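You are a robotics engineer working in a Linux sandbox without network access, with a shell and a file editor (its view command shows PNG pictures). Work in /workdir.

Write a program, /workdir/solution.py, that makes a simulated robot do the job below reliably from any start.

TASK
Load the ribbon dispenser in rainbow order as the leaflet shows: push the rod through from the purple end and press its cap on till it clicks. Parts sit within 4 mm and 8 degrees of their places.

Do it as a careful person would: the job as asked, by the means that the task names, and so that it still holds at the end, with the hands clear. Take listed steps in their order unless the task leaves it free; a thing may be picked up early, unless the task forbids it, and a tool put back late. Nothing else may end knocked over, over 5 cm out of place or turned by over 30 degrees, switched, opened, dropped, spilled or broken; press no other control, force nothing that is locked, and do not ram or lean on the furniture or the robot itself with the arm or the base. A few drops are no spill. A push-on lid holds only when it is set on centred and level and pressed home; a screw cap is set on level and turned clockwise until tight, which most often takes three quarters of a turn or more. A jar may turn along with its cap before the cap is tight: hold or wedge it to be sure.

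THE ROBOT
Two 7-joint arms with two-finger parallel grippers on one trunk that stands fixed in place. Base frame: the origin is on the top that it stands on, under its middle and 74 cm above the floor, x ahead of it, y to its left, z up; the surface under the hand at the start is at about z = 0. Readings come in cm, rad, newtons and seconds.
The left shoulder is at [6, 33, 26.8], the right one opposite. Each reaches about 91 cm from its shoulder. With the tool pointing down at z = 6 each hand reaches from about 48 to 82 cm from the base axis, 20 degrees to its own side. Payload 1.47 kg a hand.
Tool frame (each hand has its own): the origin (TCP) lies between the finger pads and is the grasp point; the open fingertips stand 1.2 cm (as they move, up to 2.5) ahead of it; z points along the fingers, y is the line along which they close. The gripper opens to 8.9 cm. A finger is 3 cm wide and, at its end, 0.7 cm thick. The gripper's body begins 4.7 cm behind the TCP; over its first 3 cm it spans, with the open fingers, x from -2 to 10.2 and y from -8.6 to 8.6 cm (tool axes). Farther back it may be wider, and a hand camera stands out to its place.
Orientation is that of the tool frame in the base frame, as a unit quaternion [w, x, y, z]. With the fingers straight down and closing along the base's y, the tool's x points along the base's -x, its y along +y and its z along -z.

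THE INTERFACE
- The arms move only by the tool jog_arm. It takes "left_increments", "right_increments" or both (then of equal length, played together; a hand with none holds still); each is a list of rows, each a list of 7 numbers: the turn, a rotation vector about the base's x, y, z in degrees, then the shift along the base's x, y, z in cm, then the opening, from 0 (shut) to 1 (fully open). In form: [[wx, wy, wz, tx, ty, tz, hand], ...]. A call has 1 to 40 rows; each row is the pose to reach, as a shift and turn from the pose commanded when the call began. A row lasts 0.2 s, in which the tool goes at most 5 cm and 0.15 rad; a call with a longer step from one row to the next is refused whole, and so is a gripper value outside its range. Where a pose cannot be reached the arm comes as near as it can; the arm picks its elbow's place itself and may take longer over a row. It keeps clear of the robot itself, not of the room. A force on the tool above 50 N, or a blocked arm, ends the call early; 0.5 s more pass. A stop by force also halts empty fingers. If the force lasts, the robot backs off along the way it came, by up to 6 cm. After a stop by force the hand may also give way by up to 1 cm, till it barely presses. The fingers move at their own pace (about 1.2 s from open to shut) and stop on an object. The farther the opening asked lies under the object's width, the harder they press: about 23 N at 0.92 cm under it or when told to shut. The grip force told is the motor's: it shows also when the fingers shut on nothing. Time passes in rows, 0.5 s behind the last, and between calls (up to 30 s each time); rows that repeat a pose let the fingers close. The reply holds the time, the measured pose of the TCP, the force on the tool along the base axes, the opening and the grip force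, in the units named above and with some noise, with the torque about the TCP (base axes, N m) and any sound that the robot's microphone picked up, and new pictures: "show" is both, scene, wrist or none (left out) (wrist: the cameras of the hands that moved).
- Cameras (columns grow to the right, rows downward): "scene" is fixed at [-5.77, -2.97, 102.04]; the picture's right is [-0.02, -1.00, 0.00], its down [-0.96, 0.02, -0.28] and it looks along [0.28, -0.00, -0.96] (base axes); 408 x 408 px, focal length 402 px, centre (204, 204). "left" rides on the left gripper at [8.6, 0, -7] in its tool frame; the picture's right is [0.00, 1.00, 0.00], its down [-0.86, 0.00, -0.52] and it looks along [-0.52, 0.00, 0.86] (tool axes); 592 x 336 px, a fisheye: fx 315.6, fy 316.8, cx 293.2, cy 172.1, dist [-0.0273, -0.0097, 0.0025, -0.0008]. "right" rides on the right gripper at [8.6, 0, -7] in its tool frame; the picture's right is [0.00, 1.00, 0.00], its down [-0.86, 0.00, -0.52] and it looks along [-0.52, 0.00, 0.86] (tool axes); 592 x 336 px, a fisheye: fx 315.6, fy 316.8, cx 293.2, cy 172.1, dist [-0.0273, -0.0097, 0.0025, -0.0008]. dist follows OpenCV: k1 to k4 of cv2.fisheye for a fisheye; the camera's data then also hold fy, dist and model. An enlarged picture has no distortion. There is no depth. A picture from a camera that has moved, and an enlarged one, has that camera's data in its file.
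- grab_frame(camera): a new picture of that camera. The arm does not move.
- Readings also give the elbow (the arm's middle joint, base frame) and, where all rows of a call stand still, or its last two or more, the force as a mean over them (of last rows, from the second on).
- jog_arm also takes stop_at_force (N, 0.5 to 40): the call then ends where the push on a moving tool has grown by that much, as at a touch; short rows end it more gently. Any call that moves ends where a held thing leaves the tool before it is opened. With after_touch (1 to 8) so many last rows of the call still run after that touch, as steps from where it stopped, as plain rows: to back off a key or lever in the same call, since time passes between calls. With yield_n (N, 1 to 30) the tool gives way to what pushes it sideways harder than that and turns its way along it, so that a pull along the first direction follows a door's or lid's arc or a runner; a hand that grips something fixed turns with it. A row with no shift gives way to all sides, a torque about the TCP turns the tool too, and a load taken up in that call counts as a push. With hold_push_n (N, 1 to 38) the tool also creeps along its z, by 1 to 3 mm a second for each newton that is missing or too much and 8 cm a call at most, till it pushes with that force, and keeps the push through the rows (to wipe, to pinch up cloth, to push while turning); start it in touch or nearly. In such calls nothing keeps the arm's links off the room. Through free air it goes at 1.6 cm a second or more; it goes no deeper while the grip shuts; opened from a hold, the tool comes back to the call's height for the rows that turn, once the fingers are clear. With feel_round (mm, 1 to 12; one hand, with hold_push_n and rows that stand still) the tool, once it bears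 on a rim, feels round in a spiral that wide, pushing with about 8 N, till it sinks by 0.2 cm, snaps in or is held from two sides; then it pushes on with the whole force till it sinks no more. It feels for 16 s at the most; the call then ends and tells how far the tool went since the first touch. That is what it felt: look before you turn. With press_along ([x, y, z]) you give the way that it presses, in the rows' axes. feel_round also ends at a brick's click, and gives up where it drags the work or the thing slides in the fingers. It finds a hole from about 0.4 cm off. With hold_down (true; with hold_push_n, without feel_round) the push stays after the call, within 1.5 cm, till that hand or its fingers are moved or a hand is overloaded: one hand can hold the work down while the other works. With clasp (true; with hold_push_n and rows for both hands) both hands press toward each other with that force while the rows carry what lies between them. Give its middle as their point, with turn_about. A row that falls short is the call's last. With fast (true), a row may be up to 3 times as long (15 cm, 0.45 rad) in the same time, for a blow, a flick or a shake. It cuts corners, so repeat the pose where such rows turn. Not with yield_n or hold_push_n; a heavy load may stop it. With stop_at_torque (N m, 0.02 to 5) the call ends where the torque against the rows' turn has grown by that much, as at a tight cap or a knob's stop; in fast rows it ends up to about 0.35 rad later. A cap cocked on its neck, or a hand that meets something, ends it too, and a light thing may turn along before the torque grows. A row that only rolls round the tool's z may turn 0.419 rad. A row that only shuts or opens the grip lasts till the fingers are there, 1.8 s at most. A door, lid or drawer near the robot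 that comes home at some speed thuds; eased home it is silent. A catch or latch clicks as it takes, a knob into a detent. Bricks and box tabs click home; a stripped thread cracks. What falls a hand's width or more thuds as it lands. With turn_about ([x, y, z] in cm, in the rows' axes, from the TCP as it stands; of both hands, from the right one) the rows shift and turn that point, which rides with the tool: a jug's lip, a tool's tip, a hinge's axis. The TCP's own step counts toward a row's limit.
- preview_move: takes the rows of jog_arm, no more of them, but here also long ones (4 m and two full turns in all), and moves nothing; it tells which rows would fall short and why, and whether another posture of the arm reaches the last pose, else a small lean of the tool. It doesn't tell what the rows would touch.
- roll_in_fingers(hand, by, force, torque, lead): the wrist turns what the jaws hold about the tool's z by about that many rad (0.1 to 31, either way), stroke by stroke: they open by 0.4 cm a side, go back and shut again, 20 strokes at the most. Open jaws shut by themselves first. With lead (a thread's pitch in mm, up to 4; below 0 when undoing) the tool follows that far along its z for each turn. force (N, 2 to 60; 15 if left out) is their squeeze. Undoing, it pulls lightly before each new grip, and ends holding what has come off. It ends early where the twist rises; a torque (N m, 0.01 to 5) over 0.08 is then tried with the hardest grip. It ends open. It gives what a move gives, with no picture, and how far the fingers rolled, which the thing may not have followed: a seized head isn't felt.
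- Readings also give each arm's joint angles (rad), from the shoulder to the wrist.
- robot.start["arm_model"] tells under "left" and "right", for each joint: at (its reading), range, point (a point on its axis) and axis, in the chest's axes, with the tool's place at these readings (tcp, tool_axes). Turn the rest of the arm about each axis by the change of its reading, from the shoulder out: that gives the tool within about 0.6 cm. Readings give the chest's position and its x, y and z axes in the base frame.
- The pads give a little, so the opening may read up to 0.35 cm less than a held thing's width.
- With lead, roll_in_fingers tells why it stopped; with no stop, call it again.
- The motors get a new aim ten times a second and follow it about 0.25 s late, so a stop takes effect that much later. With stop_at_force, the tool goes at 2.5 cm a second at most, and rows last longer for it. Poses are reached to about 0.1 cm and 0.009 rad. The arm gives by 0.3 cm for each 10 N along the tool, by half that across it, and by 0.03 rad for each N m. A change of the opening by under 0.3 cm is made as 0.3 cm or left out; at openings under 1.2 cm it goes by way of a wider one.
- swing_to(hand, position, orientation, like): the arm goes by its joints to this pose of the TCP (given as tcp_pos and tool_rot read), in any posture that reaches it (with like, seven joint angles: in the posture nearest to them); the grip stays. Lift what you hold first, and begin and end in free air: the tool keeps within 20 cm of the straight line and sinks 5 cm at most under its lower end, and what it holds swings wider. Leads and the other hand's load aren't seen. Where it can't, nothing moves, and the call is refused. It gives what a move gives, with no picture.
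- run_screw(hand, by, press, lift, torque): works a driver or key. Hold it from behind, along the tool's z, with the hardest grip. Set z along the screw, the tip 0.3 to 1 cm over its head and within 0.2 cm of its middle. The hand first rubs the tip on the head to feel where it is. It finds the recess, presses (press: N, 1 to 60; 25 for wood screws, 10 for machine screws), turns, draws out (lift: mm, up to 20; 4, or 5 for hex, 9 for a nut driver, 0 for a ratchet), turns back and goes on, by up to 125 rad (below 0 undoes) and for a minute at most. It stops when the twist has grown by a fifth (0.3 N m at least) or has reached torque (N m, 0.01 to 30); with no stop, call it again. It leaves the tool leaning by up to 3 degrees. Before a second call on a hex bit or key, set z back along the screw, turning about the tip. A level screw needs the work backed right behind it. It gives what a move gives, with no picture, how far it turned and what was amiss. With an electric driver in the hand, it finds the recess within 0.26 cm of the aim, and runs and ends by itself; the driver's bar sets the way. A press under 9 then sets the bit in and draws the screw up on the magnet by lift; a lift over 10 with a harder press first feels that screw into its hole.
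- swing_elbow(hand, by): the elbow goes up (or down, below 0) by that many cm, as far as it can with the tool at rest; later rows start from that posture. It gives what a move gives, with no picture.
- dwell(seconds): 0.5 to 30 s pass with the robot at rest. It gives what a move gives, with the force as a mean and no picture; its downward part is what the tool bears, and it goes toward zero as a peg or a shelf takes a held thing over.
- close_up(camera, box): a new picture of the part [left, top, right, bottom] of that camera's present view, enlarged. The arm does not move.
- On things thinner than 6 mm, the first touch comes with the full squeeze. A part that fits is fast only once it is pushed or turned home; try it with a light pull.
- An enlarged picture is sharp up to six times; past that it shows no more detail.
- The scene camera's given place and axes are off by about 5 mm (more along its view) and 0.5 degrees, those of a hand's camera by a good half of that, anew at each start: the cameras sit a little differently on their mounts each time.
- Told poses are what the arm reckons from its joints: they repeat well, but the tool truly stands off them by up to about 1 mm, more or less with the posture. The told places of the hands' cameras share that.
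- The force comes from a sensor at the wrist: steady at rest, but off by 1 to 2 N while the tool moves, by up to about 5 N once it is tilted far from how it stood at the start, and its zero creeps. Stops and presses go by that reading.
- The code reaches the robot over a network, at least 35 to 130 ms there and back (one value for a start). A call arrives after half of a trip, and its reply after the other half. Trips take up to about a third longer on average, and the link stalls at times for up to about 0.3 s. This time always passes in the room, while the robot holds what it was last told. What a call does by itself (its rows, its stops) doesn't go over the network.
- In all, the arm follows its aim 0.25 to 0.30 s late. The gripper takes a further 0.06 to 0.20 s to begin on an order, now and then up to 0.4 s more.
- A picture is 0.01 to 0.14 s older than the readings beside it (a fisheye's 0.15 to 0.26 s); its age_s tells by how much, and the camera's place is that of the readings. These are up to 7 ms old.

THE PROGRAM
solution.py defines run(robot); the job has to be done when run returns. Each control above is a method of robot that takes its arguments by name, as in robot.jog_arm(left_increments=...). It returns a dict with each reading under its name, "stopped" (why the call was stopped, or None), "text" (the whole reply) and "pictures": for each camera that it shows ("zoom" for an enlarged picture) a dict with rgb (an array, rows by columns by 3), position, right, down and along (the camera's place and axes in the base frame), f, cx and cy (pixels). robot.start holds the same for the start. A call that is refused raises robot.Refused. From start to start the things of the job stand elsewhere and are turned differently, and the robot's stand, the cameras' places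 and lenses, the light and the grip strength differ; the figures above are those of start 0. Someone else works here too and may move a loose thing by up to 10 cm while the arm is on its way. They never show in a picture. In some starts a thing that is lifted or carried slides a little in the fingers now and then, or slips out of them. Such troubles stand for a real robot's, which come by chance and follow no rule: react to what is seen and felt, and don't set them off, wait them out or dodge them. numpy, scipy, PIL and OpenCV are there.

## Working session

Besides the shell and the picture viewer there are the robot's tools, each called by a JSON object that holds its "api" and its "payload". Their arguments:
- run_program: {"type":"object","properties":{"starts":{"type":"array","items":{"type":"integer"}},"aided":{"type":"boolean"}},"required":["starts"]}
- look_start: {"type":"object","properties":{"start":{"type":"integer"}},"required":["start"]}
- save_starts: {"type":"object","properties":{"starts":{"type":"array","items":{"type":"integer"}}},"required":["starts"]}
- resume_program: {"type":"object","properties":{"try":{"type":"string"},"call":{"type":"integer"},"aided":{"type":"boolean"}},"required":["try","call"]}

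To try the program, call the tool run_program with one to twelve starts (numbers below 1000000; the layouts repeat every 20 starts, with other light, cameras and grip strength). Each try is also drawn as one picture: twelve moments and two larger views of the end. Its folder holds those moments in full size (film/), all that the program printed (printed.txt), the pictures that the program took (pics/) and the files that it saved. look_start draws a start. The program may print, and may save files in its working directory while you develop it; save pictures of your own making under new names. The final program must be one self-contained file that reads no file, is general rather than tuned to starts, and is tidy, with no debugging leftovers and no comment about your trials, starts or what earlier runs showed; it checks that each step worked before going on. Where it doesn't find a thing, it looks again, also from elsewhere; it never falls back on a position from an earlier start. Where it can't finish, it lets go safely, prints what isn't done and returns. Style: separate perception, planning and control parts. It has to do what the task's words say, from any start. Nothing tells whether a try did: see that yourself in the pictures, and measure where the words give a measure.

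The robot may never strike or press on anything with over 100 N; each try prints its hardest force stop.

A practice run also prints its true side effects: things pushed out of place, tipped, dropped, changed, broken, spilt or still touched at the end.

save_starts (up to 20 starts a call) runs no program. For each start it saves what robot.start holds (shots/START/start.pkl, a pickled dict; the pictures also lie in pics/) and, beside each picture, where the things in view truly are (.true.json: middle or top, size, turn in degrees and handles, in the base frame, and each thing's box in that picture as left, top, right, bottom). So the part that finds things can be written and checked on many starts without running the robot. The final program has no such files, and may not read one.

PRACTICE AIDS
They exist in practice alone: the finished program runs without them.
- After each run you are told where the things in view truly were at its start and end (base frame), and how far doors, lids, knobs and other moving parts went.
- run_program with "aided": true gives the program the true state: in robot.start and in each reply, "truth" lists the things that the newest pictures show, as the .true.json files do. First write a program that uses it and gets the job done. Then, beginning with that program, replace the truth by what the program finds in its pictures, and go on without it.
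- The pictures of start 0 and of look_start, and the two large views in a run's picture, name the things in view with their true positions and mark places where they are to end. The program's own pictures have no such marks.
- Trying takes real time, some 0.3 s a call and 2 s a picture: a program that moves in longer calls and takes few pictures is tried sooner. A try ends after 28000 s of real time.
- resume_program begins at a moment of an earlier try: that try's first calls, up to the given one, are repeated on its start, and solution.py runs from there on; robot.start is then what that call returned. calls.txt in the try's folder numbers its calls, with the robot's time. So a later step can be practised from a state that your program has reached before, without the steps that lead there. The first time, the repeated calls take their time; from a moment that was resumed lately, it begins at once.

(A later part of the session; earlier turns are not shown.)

```bash
cd /workdir; cat src/e_kin.py src/f_plan.py
```

```text
# ---------------------------------------------------------------- planning: postures

ELBOW_LIMIT = 35.0  # the room may end close beside the arm: the left elbow stays about over its base
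WRIST_LIMIT = 2.75


def pointing_down(position, camera_bearing):
    """The tool pose with the fingers straight down and the camera standing out in this direction."""
    return Pose(position, turn(Z * camera_bearing) @ np.diag([1.0, -1, -1]))


class Kinematics:
    """The joints of one arm."""

    def __init__(self, start, hand):
        model, chest = start["arm_model"][hand], np.array(start["chest position"])
        self.side = 1 if hand == "left" else -1
        self.at, self.limits = np.array(model["at"]), np.array(model["range"])
        self.points, self.axes = np.array(model["point"]) + chest, unit(np.array(model["axis"]))
        self.tool = Pose(model["tcp"] + chest, Rotation.from_matrix(np.transpose(model["tool_axes"])).as_matrix())
        self.shoulder = self.points[0]
        self.parked = pointing_down([44, 34 if hand == "left" else -38, 32], self.side * np.pi / 2)
        self.parked_joints = self.posture(self.parked)

    def chain(self, joints):
        """The tool's pose, and a point and the axis of each joint."""
        link, points, axes = Pose(), [], []
        for point, axis, angle in zip(self.points, self.axes, joints - self.at):
            points.append(link(point))
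            axes.append(link.R @ axis)
            rotation = turn(axis * angle)
            link = link * Pose(point - rotation @ point, rotation)
        return link * self.tool, np.array(points), np.array(axes)

    def reach(self, pose, joints):
        """The joints, the third one aside, adjusted till the tool has this pose; and the elbow's place."""
        joints, free = joints.copy(), np.arange(7) != 2
        for _ in range(15):
            tool, points, axes = self.chain(joints)
            error = np.r_[(pose.p - tool.p) / 30, cv2.Rodrigues(pose.R @ tool.R.T)[0].ravel()]
            if np.abs(error).max() < 2e-3:
                return joints, points[3]
            slope = np.r_[np.cross(axes, tool.p - points).T / 30, axes.T][:, free]
            step = np.linalg.solve(slope.T @ slope + 1e-4 * np.eye(6), slope.T @ error)
            joints[free] += step * min(1, 0.5 / np.abs(step).max())
        return None, None

    def posture(self, pose):
        """Joint angles that reach the pose with the elbow up and off the wall, or None."""
        line = pose.p - self.shoulder
        bearing = np.arctan2(line[1], line[0])
        if not 8 < np.linalg.norm(line[:2]) < 80:
            return None
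        upright = np.array([-self.side * bearing, 0, 0, 2.2, 0, 1, -self.side * wrap(bearing - pose.yaw)])
        upright = self.reach(pose, upright)[0]
        if upright is None or upright[3] > self.limits[3, 1]:
            return None
        for swivel in (0, 0.25, -0.25, 0.5, -0.5, 0.75):
            joints, elbow = self.reach(pose, upright + swivel * np.eye(7)[2])
            if (joints is not None and elbow[1] < ELBOW_LIMIT and joints[3] > 0.75 and abs(joints[6]) < WRIST_LIMIT
                    and np.all((joints > self.limits[:, 0] + 0.06) & (joints < self.limits[:, 1] - 0.06))):
                return joints
        return None

    def balls(self, joints):
        """The centres and radii of balls that take in the arm and its hand."""
        tool, points, _ = self.chain(joints)
        spine = [self.shoulder - Z * 20, *points[[0, 2, 3, 4, 6]]]
        links = np.concatenate([np.linspace(a, b, 8) for a, b in zip(spine, spine[1:])])
        hand = tool([(0, 0, 0), (0, 4, -5), (0, -4, -5), (-1, 0, -10), (8, 0, -9)])
        return np.r_[links, hand], np.r_[np.full(len(links), 5.5), 3, 4, 4, 5.5, 3.5]


def arms_apart(arm, joints, other_joints):
    """The gap between an arm and the other one in these postures."""
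    (ours, radii), (theirs, other_radii) = arm.kinematics.balls(joints), arm.other.kinematics.balls(other_joints)
    return (np.linalg.norm(ours[:, None] - theirs, axis=2) - radii[:, None] - other_radii).min()
# ---------------------------------------------------------------- planning: room, grips and routes

HOVER = 12.5  # height of the TCP at which a hand and its load pass over the parts
LEAST_ROOM = 0.4
MIDDLE, FAR_EDGE = np.array([32.0, 0, 0]), 63.0  # of the table as far as it is surveyed
WIDTHS = {"cradle": TROUGH_WIDTH, "rod": 2 * KNOB_RADIUS, "cap": 2 * KNOB_RADIUS,
          **dict.fromkeys(RAINBOW, 2 * SPOOL_RADIUS)}
KNOB_OVERHANG = 0.65  # fingers stand this far off the middle of a knob, so that they stay clear of the wall
Grip = collections.namedtuple("Grip", "tool width cost")  # the tool's pose in the part's frame
Transfer = collections.namedtuple("Transfer", "arm pose grip goal")


def roof(solid, pose):
    """The height of a solid's top over the cells of the grid."""
    corners, heights = pose(solid.corners), np.zeros(GRID.shape[:2])
    inside, normals = footprint(corners), solid.planes[:, :3] @ pose.R.T
    upward = normals[:, 2] > 0.4
    tops = ((pose.p - GRID[inside]) @ normals[upward].T - solid.planes[upward, 3]) / normals[upward, 2]
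    heights[inside] = tops.min(axis=1, initial=corners[:, 2].max())
    return heights


class Space:
    """The room above the table without some of the parts, as the distance from any point to the nearest thing."""

    def __init__(self, world, without=(), taking=None):
        heights = np.where(GRID[..., 0] > FAR_EDGE, 30, world.clutter)
        if world.on_a_rest(taking):  # a rest leaves its own part free to be taken
            heights = np.where(around(taking, world.poses[taking]) < 4, 0, heights)
        for x, y, radius, height in FIXTURES:
            heights = np.maximum(heights, height * (np.linalg.norm(GRID - [x, y, 0], axis=-1) < radius))
        for name, pose in world.poses.items():
            for solid in world.shape(name).solids if name not in (*without, taking) else ():
                heights = np.maximum(heights, roof(solid, pose))
        self.distance = (ndimage.distance_transform_edt(heights[..., None] <= np.arange(0, 30, CELL)) - 0.5) * CELL

    def room(self, points):
        """The least distance of the points, which lie along the last axis but one."""
        places = np.moveaxis(cells(points), -1, 0)
        return ndimage.map_coordinates(self.distance, places, order=1, mode="nearest").min(axis=-1)


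def crowding(room):
    """The cost of having little room."""
    return np.where(room < LEAST_ROOM, np.inf, 1 / np.clip(room, LEAST_ROOM, 4))


def opening_for(width):
    return round(width + 1.6, 1)


def hand_points(grip):
    """The open hand around a part, in the part's frame."""
    return grip.tool(hand_shape(opening_for(grip.width)).points)


def grip_across(along, level, width, camera_bearing, pitch=0.0, cost=0.0):
    """A grip from above across a part's axis, with the fingers' ends down to this level of the part's frame."""
    tool = Pose(R=turn(Y * pitch)) * pointing_down([0, 0, 0], camera_bearing)
    tips = np.array([along, 0, level + FINGER_HALF * abs(np.sin(pitch))])
    return Grip(tool.shifted(tips - tool.R[:, 2] * fingertip(width)), width, cost + 2 * abs(pitch))


def working_grips(name, seated=()):
    """The grips with which a part can be put into its place."""
    if name == "cradle":
        return [grip_across(along, 1.5, TROUGH_WIDTH, bearing, pitch, abs(along) / 4)
                for along in (0, 2, -2, 4, -4) for bearing in (0, np.pi) for pitch in (0, 0.26, -0.26)
                if abs(along + 8 * pitch) < 4.5]
    if name in RAINBOW:
        slot = RAINBOW.index(name)
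        along = (0.8 * np.sign(2 - slot) if slot in (0, 4) else
                 0.5 * ((RAINBOW[slot - 1] in seated) - (RAINBOW[slot + 1] in seated)))
        level = -1.0 if along else -0.8
        return [grip_across(along, level, WIDTHS[name], bearing) for bearing in (0, np.pi)]
    return [grip_across(-KNOB_OVERHANG, -0.75, WIDTHS[name], np.pi)]


def still_fit(load, seated):
    """Whether a held part sits near enough to its working grip to be put into its place."""
    finger = Z * (fingertip(load.width) - np.array([[0], [2.5]]))
    off = load.pose.inverse(finger) - working_grips(load.name, seated)[0].tool(finger)
    return np.abs(off[:, 0]).max() < 0.25 and -0.85 < off[0, 2] < 0.4


def lowest_fingertips(name, seated):
    """How far down the fingers can follow a spool: to the trough, or to the rims of its two neighbours."""
    slot = RAINBOW.index(name)
    return 4.9 if slot not in (0, 4) and {RAINBOW[slot - 1], RAINBOW[slot + 1]} <= set(seated) else 2.9


def any_grips(name):
    """The grips with which a part can at least be moved, or tipped over if it stands on end."""
    places = {"rod": [(0, -0.75, 2 * KNOB_RADIUS)] + [(along, -0.35, 2 * SHAFT_RADIUS) for along in (4, 6.5, 9, 11.5)],
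              "cap": [(0, -0.95, 2 * KNOB_RADIUS), (0, -0.95, 2 * KNOB_HALF)]}.get(name, [(0, -1.5, 2 * SPOOL_RADIUS)])
    grips = [grip_across(along, level, width, bearing, pitch, abs(along - 5) / 4 * (width < 1))
             for along, level, width in places for bearing in (0, np.pi) for pitch in np.radians(np.arange(-30, 31, 5))]
    if name != "rod":
        along, level = (0.3, -0.95) if name == "cap" else (0.55, -1.9)
        grips += [grip_across(side * along, level, WIDTHS[name], bearing, side * 0.61) for side, bearing in ((1, 0), (-1, np.pi))]
    by_the_ends = Pose.level([0, 0, 0], np.pi / 2)
    return [grip._replace(tool=by_the_ends * grip.tool) if grip.width == 2 * KNOB_HALF else grip for grip in grips]


def alike_poses(name, pose):
    """The poses that a part may be taken to have, as it is alike all round or end for end."""
    if pose.on_end:
        return [pose * Pose(R=turn(X * roll)) for roll in np.arange(8) * np.pi / 4]
    return [pose, pose * END_FOR_END] if name in RAINBOW else [pose]


def hovering(tool):
    return Pose([*tool.p[:2], max(tool.p[2], HOVER)], tool.R)


def more_in_the_open(tool):
    inward = MIDDLE - tool.p * [1, 1, 0]
    return tool.shifted(inward * 5 / max(np.linalg.norm(inward), 5) + Z * 2 * (tool.p[2] < 25))


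def reaches(arm, tool, other_tool=None):
    """Whether an arm can come down to a pose from above, with the other one parked or at other_tool."""
    if arm.barred_from(tool) or other_tool is not None and arm.other.barred_from(other_tool):
        return False
    other = arm.other.kinematics.parked_joints if other_tool is None else arm.other.kinematics.posture(other_tool)
    postures = (arm.kinematics.posture(pose) for pose in (tool, hovering(tool)))
    gap = 2 if other_tool is None else 4.5
    return other is not None and all(q is not None and arms_apart(arm, q, other) > gap for q in postures)


def plan_transfer(arms, poses, grips, goals, space):
    """The handiest way to bring a part, which may be taken to have any of these poses, to one of the goals, which
    come with their costs; or None."""
    options = []
    for pose, grip in itertools.product(poses, grips):
        hand, tool = hand_points(grip), pose * grip.tool
        taking = grip.cost + crowding(space.room(pose(hand)))
        able = [arm for arm in arms if np.isfinite(taking) and pose(hand)[:, 2].min() > 0.1 and reaches(arm, tool)]
        for cost, goal in goals if able else ():
            cost += taking + crowding(space.room(goal(hand))) + 0.05 * abs(wrap(goal.yaw - pose.yaw))
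            options += [(cost - 0.01 * arm.side * tool.p[1], Transfer(arm, pose, grip, goal))
                        for arm in able if np.isfinite(cost)]
    options = (transfer for _, transfer in sorted(options, key=lambda option: option[0]))
    return next((t for t in options if reaches(t.arm, t.goal * t.grip.tool)), None)


def plan_goal(arm, goals, space):
    """The best of the goals, which come with their costs, for the part that an arm holds; or None."""
    hand = hand_points(Grip(arm.load.pose.inverse, arm.load.width, 0))
    options = sorted(((cost + crowding(space.room(goal(hand))), goal) for cost, goal in goals), key=lambda pair: pair[0])
    return next((goal for cost, goal in options if np.isfinite(cost) and reaches(arm, arm.tool_for(goal))), None)


def thinned(points):
    return points[np.unique((points / 1.5).round(), axis=0, return_index=True)[1]]


def roomy_poses(needs, lie, side, step=2):
    """Poses on the table that point roughly to the left (side 1) or right (side -1), with their costs, the best
    first. needs pairs spaces with the points that want room in them."""
    places, poses = np.mgrid[14:51:step, -30:31:step, 0:1].reshape(3, -1).T, []
    for yaw in side * np.radians(np.arange(30, 151, 7.5 * step)):
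        turned = Pose.level([0, 0, 0], yaw) * lie
        costs = sum(crowding(space.room(turned(points) + places[:, None])) for space, points in needs)
        costs = costs + 0.3 * abs(np.cos(yaw)) + 0.02 * np.linalg.norm((places - MIDDLE) * [2, 1, 0], axis=1)
        poses += [(cost, turned.shifted(place)) for cost, place in zip(costs, places) if np.isfinite(cost)]
    return sorted(poses, key=lambda pair: pair[0])


# In the cradle's frame: where rod and cap set out from, and from where the other hand looks at the rod's tip.
STARTS = {"rod": home("rod") * Pose([-(ROD_REACH - KNOB_HALF + 1.5), 0, 0]), "cap": home("cap") * Pose([-3, 0, 0])}
LOOKOUTS = [pointing_down([4, side * 7, HOVER + 2.5], np.pi - side * 0.2) for side in (1, -1)]
# Fingers that back the white wall while the rod goes in, back the knob while the cap goes on, or push the cap.
BEHIND_WALL = Grip(pointing_down([-WALL_OUTSIDE - FINGER_HALF - 0.1, 0, 2.6 + fingertip(3)], np.pi), 3.0, 0)
BEHIND_KNOB = Grip(pointing_down([WALL_OUTSIDE + 2 * KNOB_HALF + FINGER_HALF, 0, 3.3 + fingertip(0)], 0), 0.0, 0)
BEHIND_CAP = Grip(END_FOR_END * BEHIND_KNOB.tool, 0.0, 0)


def crew(rig, cradle):
    """Which arm puts in the rod and which one the cap."""
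    return {"rod": rig.right, "cap": rig.left} if cradle.axis[1] < 0 else {"rod": rig.left, "cap": rig.right}


def work_needs(world):
    """The room that loading takes around the cradle, now and once the spools and the rod have left their rests."""
    rod, cap = (hand_points(working_grips(name)[0]) for name in ("rod", "cap"))
    middle = [np.mgrid[-8.5:8.5:12j, -5:5:8j, 0:1].reshape(3, -1).T]
    ends = [STARTS["cap"](cap), home("cap")(cap), hand_points(BEHIND_WALL), hand_points(BEHIND_KNOB)]
    if not set(RAINBOW) <= set(world.seated):
        middle += [thinned(home(name)(hand_points(grip))) for name in RAINBOW[::4] for grip in working_grips(name)]
    if "rod" not in world.seated:
        ends += [STARTS["rod"](np.r_[rod, KNOB.corners] + X * depth) for depth in np.arange(0, ROD_REACH + 1, 1.5)]
    return [(Space(world, ["cradle"]), np.concatenate(middle)),
            (Space(world, ["cradle", "rod", *RAINBOW]), thinned(np.concatenate(ends)))]


def both_reach(rig, world, cradle):
    """Whether the two arms can work together at the cradle's ends."""
    rod, cap = (working_grips(name)[0].tool for name in ("rod", "cap"))
    rod_arm, cap_arm = crew(rig, cradle).values()
    needs = [(cap_arm, STARTS["cap"] * cap), (rod_arm, home("rod") * rod, STARTS["cap"] * cap),
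             (rod_arm, home("rod") * rod, home("cap") * cap), (rod_arm, BEHIND_KNOB.tool, BEHIND_CAP.tool)]
    if "rod" not in world.seated:
        needs = [(rod_arm, STARTS["rod"] * rod, *other) for other in (LOOKOUTS[:1], LOOKOUTS[1:], ())] + needs
    return abs(cradle.axis[1]) > 0.4 and all(reaches(arm, *(cradle * tool for tool in tools)) for arm, *tools in needs)


def workable(rig, world):
    cradle = world.poses["cradle"]
    return (all(space.room(cradle(points)) > LEAST_ROOM - 0.2 for space, points in work_needs(world))
            and both_reach(rig, world, cradle))


def work_places(rig, world, step=2):
    """Poses with their costs at which the cradle can be loaded, if possible with rod and cap taken as they lie."""
    needs, places = work_needs(world), []
    takes = {name: (world.poses[name], working_grips(name)[0], Space(world, ["cradle"], name))
             for name in ("rod", "cap") if name in world.poses}
    for side in (-1, 1):
        arms = crew(rig, Pose.level([0, 0, 0], side * np.pi / 2))
        regrips = sum(not plan_transfer([arms[name]], [pose], [grip], [(0, pose)], space)
                      for name, (pose, grip, space) in takes.items())
        options = (option for option in roomy_poses(needs, Pose(), side, step) if both_reach(rig, world, option[1]))
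        for cost, cradle in itertools.islice(options, 30):
            gaps = [np.linalg.norm(np.maximum(np.abs(cradle.inverse(pose.p)[:2]) - (7.25, 3), 0))
                    for pose, _, _ in takes.values()]
            places.append((cost + 0.5 * regrips + sum(max(0, 7 - gap) for gap in gaps), cradle))
    return places if len(places) > 8 or step == 1 else work_places(rig, world, 1)


def free_places(world, name, arm):
    """Poses with their costs at which a part can be laid down so that this arm can take it for its place."""
    height, dip = LIES[name][name != "cap"]
    grip = working_grips(name, world.seated)[0]
    points = thinned(np.r_[SHAPES[name].points * [1, 1.5, 1], hand_points(grip)])
    options = roomy_poses([(Space(world, [name]), points)], Pose(Z * height, turn(Y * dip)), -arm.side)
    return list(itertools.islice((option for option in options if reaches(arm, option[1] * grip.tool)), 60))


def plan_route(arm, goal, space):
    """Poses with their joint angles through which an arm can swing to a goal clear of everything; or None."""
    kinematics, points = arm.kinematics, np.concatenate([pose(thinned(shape.points)) for shape, pose in arm.bodies()])
    start, end = arm.joints, kinematics.posture(goal)
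    if end is None:
        return None

    def room(joints):
        swept = np.array([kinematics.chain(q)[0](points) for q in joints])
        return min(space.room(swept).min(), swept[..., 2].min() - 2, *(arms_apart(arm, q, arm.other.joints) for q in joints))

    needed, halfway = min(1.2, room([start, end]) - 0.3), kinematics.chain((start + end) / 2)[0]
    between = (arm.aim.p + goal.p) / 2
    detours = [pointing_down([*(between + pull * (MIDDLE - between))[:2], between[2] + rise], halfway.yaw)
               for rise in (0, 5, 11) for pull in (0, 0.5, 1)]
    for stops in [[]] + [[pose] for pose in detours]:
        route = [(pose, kinematics.posture(pose)) for pose in stops] + [(goal, end)]
        legs = [start] + [joints for _, joints in route]
        if all(q is not None for q in legs) and all(room(np.linspace(a, b, 16)) > needed for a, b in zip(legs, legs[1:])):
            return route
    return None
```

```bash
cd /workdir; cat src/g_control.py; sed -n 1,215p src/h_task.py
```

```text
# ---------------------------------------------------------------- control: arms and cameras

class Trouble(Exception):
    """A step did not go as it should."""


class NoWay(Trouble):
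    """An arm cannot get to a pose."""


# A held part, with its pose in the tool's frame and the pose that it was taken from.
Load = collections.namedtuple("Load", "name shape pose width origin")


class Rig:
    """The robot and its newest readings."""

    def __init__(self, robot):
        self.robot, self.reading, self.sounds = robot, robot.start, ""
        self.left, self.right = self.arms = [Arm(self, hand) for hand in ("left", "right")]
        self.left.other, self.right.other = self.right, self.left

    def move(self, control, **arguments):
        try:
            self.reading = getattr(self.robot, control)(**arguments)
        except self.robot.Refused as refusal:
            raise NoWay("%s was refused: %s" % (control, refusal)) from refusal
        self.sounds += str(self.reading.get("heard") or "")
        return self.reading

    def shift_both(self, shifts):
        """Moves both hands at once, each by its own short shift. Returns why it was stopped, or None."""
        rows = {arm.hand + "_increments": [[0, 0, 0, *(share * by).tolist(), arm.opening / FULL_GAP] for share in (0.5, 1, 1)]
                for arm, by in shifts.items()}
        reply = self.move("jog_arm", **rows)
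        return [arm.arrived(arm.aim.shifted(by), reply) for arm, by in shifts.items()][0]

    def hands(self):
        return [(hand_shape(round(arm.gap, 1)), arm.pose) for arm in self.arms]


class Camera:
    """The camera on one hand."""

    def __init__(self, arm):
        self.arm, self.robot, self.mount = arm, arm.rig.robot, Mount(0.2, 0.004)
        self.whole = View(self.robot.start["pictures"][arm.hand], self.mount)
        self.calibrated = False

    def picture(self):
        picture = self.robot.grab_frame(camera=self.arm.hand)["pictures"][self.arm.hand]
        return View(picture, self.mount, self.arm.rig.hands())

    def close_up(self, points):
        """An enlarged picture that takes in these points as far as the camera sees them."""
        pixels = self.whole.project(points, (self.arm.pose * HAND_CAMERA).nudged(self.mount.error))
        low, high = (np.clip(corner, 0, self.whole.size) for corner in (pixels.min(axis=0), pixels.max(axis=0)))
        half = np.minimum(max((high - low).max(), 60), self.whole.size) / 2
        middle = np.clip((low + high) / 2, half, self.whole.size - half)
        reply = self.robot.close_up(camera=self.arm.hand, box=[int(v) for v in (*(middle - half), *(middle + half))])
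        return View(reply["pictures"]["zoom"], self.mount, self.arm.rig.hands())

    def calibrate(self):
        """Takes the colour cast from the table below, and the camera's seat from the open fingers."""
        rgb = self.picture().rgb.reshape(-1, 3) + 1
        self.mount.balance = self.mount.balance / np.median(rgb / rgb.mean(axis=1, keepdims=True), axis=0)
        picture = self.robot.close_up(camera=self.arm.hand, box=[125, 0, 461, 336])["pictures"]["zoom"]
        self.calibrated = calibrate(View(picture, self.mount), self.arm.pose) > 0.6


class Arm:
    """One arm with its hand."""

    def __init__(self, rig, hand):
        self.rig, self.hand, self.other, self.load = rig, hand, None, None
        self.kinematics = Kinematics(rig.robot.start, hand)
        self.side = self.kinematics.side
        self.aim, self.opening = self.pose, FULL_GAP
        self.barred = []  # poses that the robot would not take up
        self.camera = Camera(self)

    def read(self, name):
        return np.array(self.rig.reading["%s_%s" % (self.hand, name)], float)

    @property
    def pose(self):
        return Pose(self.read("tcp_pos"), Rotation.from_quat(np.roll(self.read("tool_rot"), -1)).as_matrix())

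    @property
    def gap(self):
        return float(self.read("finger_gap"))

    @property
    def force(self):
        return self.read("force")

    @property
    def joints(self):
        return self.read("joint angles")

    @property
    def holding(self):
        return self.load is not None and self.gap > self.load.width - 0.6

    def barred_from(self, tool):
        return any(np.linalg.norm((pose.p - tool.p)[:2]) < 2.5 and pose.apart(tool)[1] < 0.2 for pose in self.barred)

    def bodies(self):
        """The hand and what it holds, in the tool's frame."""
        return [(hand_shape(round(self.gap, 1)), Pose())] + ([(self.load.shape, self.load.pose)] if self.load else [])

    def tool_for(self, pose):
        """The tool's pose that gives the held part this one."""
        return pose * self.load.pose.inverse

    def arrived(self, goal, reply):
        self.aim = self.pose if reply["stopped"] else goal
        return reply["stopped"]

    def jog(self, goal, step=3.0, **options):
        """A straight line to a pose, then a moment's rest. Returns why it was stopped, or None."""
        distance, angle = self.aim.apart(goal)
        count = min(int(max(distance / step, angle / 0.1)) + 1, 39)
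        change = np.r_[np.degrees(turn_vector(goal.R @ self.aim.R.T)), goal.p - self.aim.p]
        rows = [[*(change * min(row / count, 1)).tolist(), self.opening / FULL_GAP] for row in range(1, count + 2)]
        return self.arrived(goal, self.rig.move("jog_arm", **{self.hand + "_increments": rows}, **options))

    def fingers(self, opening):
        self.opening = float(np.clip(opening, 0, FULL_GAP))
        rows = [[0, 0, 0, 0, 0, 0, self.opening / FULL_GAP]] * 3
        return self.arrived(self.aim, self.rig.move("jog_arm", **{self.hand + "_increments": rows}))

    def swing(self, goal, joints):
        orientation = np.roll(Rotation.from_matrix(goal.R).as_quat(), 1)
        return self.arrived(goal, self.rig.move("swing_to", hand=self.hand, position=goal.p.tolist(),
                                                orientation=orientation.tolist(), like=joints.tolist()))
# ---------------------------------------------------------------- control: looking and handling

# Where a hand takes pictures, as x, y to its own side, and whether its camera looks inward (1) or outward (-1).
SURVEY_PLACES = ((33, 29, 1), (30, 14, 1), (33, 0, 1))
SEARCH_PLACES = ((48, 18, 1), (46, 22, -1), (30, 18, -1), (20, 6, 1))


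class Handler:
    """Looks at the parts, takes them and lays them down."""

    def __init__(self, robot):
        self.rig, self.world = Rig(robot), World()

    def move(self, arm, goal, **options):
        """A straight move that must not be stopped."""
        stopped = arm.jog(goal, **options)
        if stopped:
            raise Trouble("the %s hand was %s" % (arm.hand, stopped))
        if arm.pose.apart(goal)[0] > 0.6:
            arm.aim = arm.pose
            arm.barred.append(goal)
            raise NoWay("the %s hand falls short of its goal" % arm.hand)

    def swing(self, arm, goal):
        route = plan_route(arm, goal, Space(self.world))
        if route is None:
            raise NoWay("the %s hand has no free way" % arm.hand)
        for pose, joints in route:
            stopped = arm.swing(pose, joints)
            if stopped:
                raise Trouble("the %s hand was %s" % (arm.hand, stopped))

    def travel(self, arm, goal):
        """Up from between the parts, and over them to a pose; tight places are left and entered in a straight line."""
        if arm.aim.p[2] < HOVER - 0.5:
            self.move(arm, hovering(arm.aim))
        try:
            self.swing(arm, goal)
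        except NoWay:
            arm.barred.append(goal)
            self.move(arm, more_in_the_open(arm.aim))
            self.swing(arm, more_in_the_open(goal))
            arm.barred.pop()
        self.move(arm, goal)

    def park(self, *arms):
        for arm in sorted(arms, key=lambda arm: arm.side * arm.aim.p[1]):
            if arm.aim.apart(arm.kinematics.parked)[0] > 1:
                self.travel(arm, arm.kinematics.parked)

    def pictures(self, places):
        """Each hand in turn passes over its half of the table and takes pictures."""
        self.park(*self.rig.arms)
        views = []
        for arm in self.rig.arms:
            arm.fingers(FULL_GAP)
            for x, y, inward in places:
                with contextlib.suppress(NoWay):
                    self.travel(arm, pointing_down([x, arm.side * y, 25], inward * arm.side * np.pi / 2))
                if not arm.camera.calibrated:
                    arm.camera.calibrate()
                views.append(arm.camera.picture())
            self.park(arm)
        return views

    def survey(self):
        views = self.pictures(SURVEY_PLACES)
        self.world.survey(views)
        if self.world.missing:
            self.world.survey(views + self.pictures(SEARCH_PLACES))
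        if self.world.missing:
            raise Trouble("not found: " + ", ".join(self.world.missing))

    def loads(self, but=None):
        return [(arm.load.shape, arm.pose * arm.load.pose) for arm in self.rig.arms if arm.load and arm is not but]

    def snap(self, arm, shape, pose):
        return arm.camera.close_up(pose(shape.middle + (shape.corners - shape.middle) * (1 + 1.2 / shape.radius)))

    def measure(self, name, shape, guesses, views, freedom, slack, others):
        """Fits a part to close views, from each guess in turn till one is borne out well. Returns the pose and how
        well the worst view bears it out."""
        best, pose = 0.35, None
        for guess in guesses:
            fitted, support = fit(shape, guess, views, freedom, slack, others)
            if np.nan_to_num(support).min() > best:
                best, pose = np.nan_to_num(support).min(), fitted
            if best > 0.55:
                break
        if pose is None:
            raise Trouble("the %s is not as expected" % name)
        return pose, best

    def look_at(self, arm, name, slack=0.7, views=None):
        """Measures a loose part anew from close by."""
        shape, pose = self.world.shape(name), self.world.poses[name]
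        if name == "cradle":
            pose = Pose.level(pose.p * [1, 1, 0], pose.yaw)
        views, others = views or [self.snap(arm, shape, pose)], self.world.bodies(name) + self.loads()
        guesses = [pose * Pose(shift) for shift in (0 * X, 0.5 * X, -0.5 * X, 0.6 * Y, -0.6 * Y)]
        freedom = freedom_of(ON_TABLE if name == "cradle" else LOOSE, pose)
        pose, _ = self.measure(name, shape, guesses, views, freedom, slack, others)
        if name == "cap" and cap_is_backwards(views, pose):
            pose, _ = self.measure(name, shape, [pose * END_FOR_END], views, freedom, 0.3, others)
        self.world.poses[name] = pose
        return pose

    def look_at_load(self, arm, views=None):
        """Measures how the part now sits in the fingers. Returns how sure that is."""
        name, shape, pose, _, _ = arm.load
        if not arm.holding:
            raise Trouble("the %s has slipped out" % name)
        views, others = views or [self.snap(arm, shape, arm.pose * pose)], self.world.bodies() + self.loads(arm)
        guesses = [arm.pose * pose.shifted(slide) for slide in (0, 0.6 * Z, -0.6 * Z, 0.6 * X, -0.6 * X)]
        pose, support = self.measure(name, shape, guesses, views, freedom_of(IN_HAND, pose), 0.7, others)
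        arm.load = arm.load._replace(pose=arm.pose.inverse * pose)
        return support

    def follow_load(self, arm):
        """The same where the last measurement will do if the picture tells too little."""
        try:
            self.look_at_load(arm)
        except Trouble:
            if not arm.holding:
                raise

    def approach(self, name, transfer):
        """Brings the open hand over a part. Returns whether the part lies the way round that was planned for."""
        arm, self.world.poses[name], grip, _ = transfer
        self.park(arm.other)
        self.travel(arm, hovering(transfer.pose * grip.tool))
        arm.fingers(opening_for(grip.width))
        return self.look_at(arm, name).axis @ transfer.pose.axis > 0

    def grasp(self, name, arm, grip):
        planned = self.world.poses[name] * grip.tool
        top = self.world.poses[name](self.world.shape(name).corners)[:, 2].max()
        above = Z * (top + 1.5 - planned(hand_shape(grip.width).corners)[:, 2].min())
        self.move(arm, planned.shifted(above))
        tool = self.look_at(arm, name, 0.4) * grip.tool
        if tool.apart(planned)[1] > 0.3:
            raise Trouble("the %s lies otherwise than it seemed" % name)
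        self.move(arm, tool.shifted(above))
        self.move(arm, tool, stop_at_force=5)
        arm.fingers(grip.width - 1.2)
        if not -0.5 < arm.gap - grip.width < 0.3:
            arm.fingers(opening_for(grip.width))
            raise Trouble("the fingers did not close on the %s" % name)
        origin = self.world.poses.pop(name)
        in_hand = Pose(arm.pose.inverse(origin.p) * [1, 0, 1], grip.tool.R.T)
        arm.load = Load(name, self.world.shape(name), in_hand, grip.width, origin)

    def lift(self, arm):
        self.move(arm, arm.aim.shifted(Z * 2), step=0.7)
        self.move(arm, hovering(arm.aim), step=1.5)
        self.follow_load(arm)

    def let_go(self, arm):
        name, _, pose, width, _ = arm.load
        self.world.poses[name], arm.load = arm.pose * pose, None
        arm.fingers(width + 1.1)
        self.move(arm, hovering(arm.aim), step=1.5)

    def lay_down(self, arm, goal):
        name = arm.load.name
        self.travel(arm, hovering(arm.tool_for(goal)))
        self.follow_load(arm)
        tool = arm.tool_for(goal)
        if not arm.jog(tool.shifted(Z * 0.8), stop_at_force=5):
            arm.jog(tool.shifted(Z * -0.3), step=0.1, stop_at_force=3)
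        if not arm.holding or arm.pose.p[2] > tool.p[2] + 1.0:
            raise Trouble("the %s did not come down as it should" % name)
        self.let_go(arm)
        self.world.poses[name] = goal
        self.look_at(arm, name)


# ---------------------------------------------------------------- the job

LOADING_ORDER = ("red", "blue", "orange", "green", "yellow")  # the ends first, while the fingers have room
ROUNDS = 5  # after a trouble, the table is surveyed anew and the job taken up where it stands
HELD_PRESS, FIRM_PRESS = 23.0, 36.0  # N on the cap: through the grip, and through the shut fingers


class Job(Handler):
    """The steps of the leaflet."""

    def __init__(self, robot):
        super().__init__(robot)
        self.work_place = None

    @property
    def clicked(self):
        return "snap" in self.rig.sounds or "click" in self.rig.sounds

    @property
    def cradle(self):
        return self.world.poses["cradle"]

    def place_cradle(self):
        """Sees to it that the cradle stands where both hands can work at its ends."""
        unmoved = self.work_place is not None and np.all(np.less(self.work_place.apart(self.cradle), (2.5, 0.15)))
        if unmoved or self.world.caught("rod") or workable(self.rig, self.world):
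            self.work_place = self.work_place if unmoved else self.cradle
            return
        transfer = plan_transfer(self.rig.arms, [self.cradle], working_grips("cradle"),
                                 work_places(self.rig, self.world), Space(self.world, taking="cradle"))
        if transfer is None:
            raise Trouble("the cradle cannot be brought to a place with room around it")
        self.approach("cradle", transfer)
        self.grasp("cradle", transfer.arm, transfer.grip)
        self.lift(transfer.arm)
        self.lay_down(transfer.arm, transfer.goal)
        self.work_place = self.cradle
```

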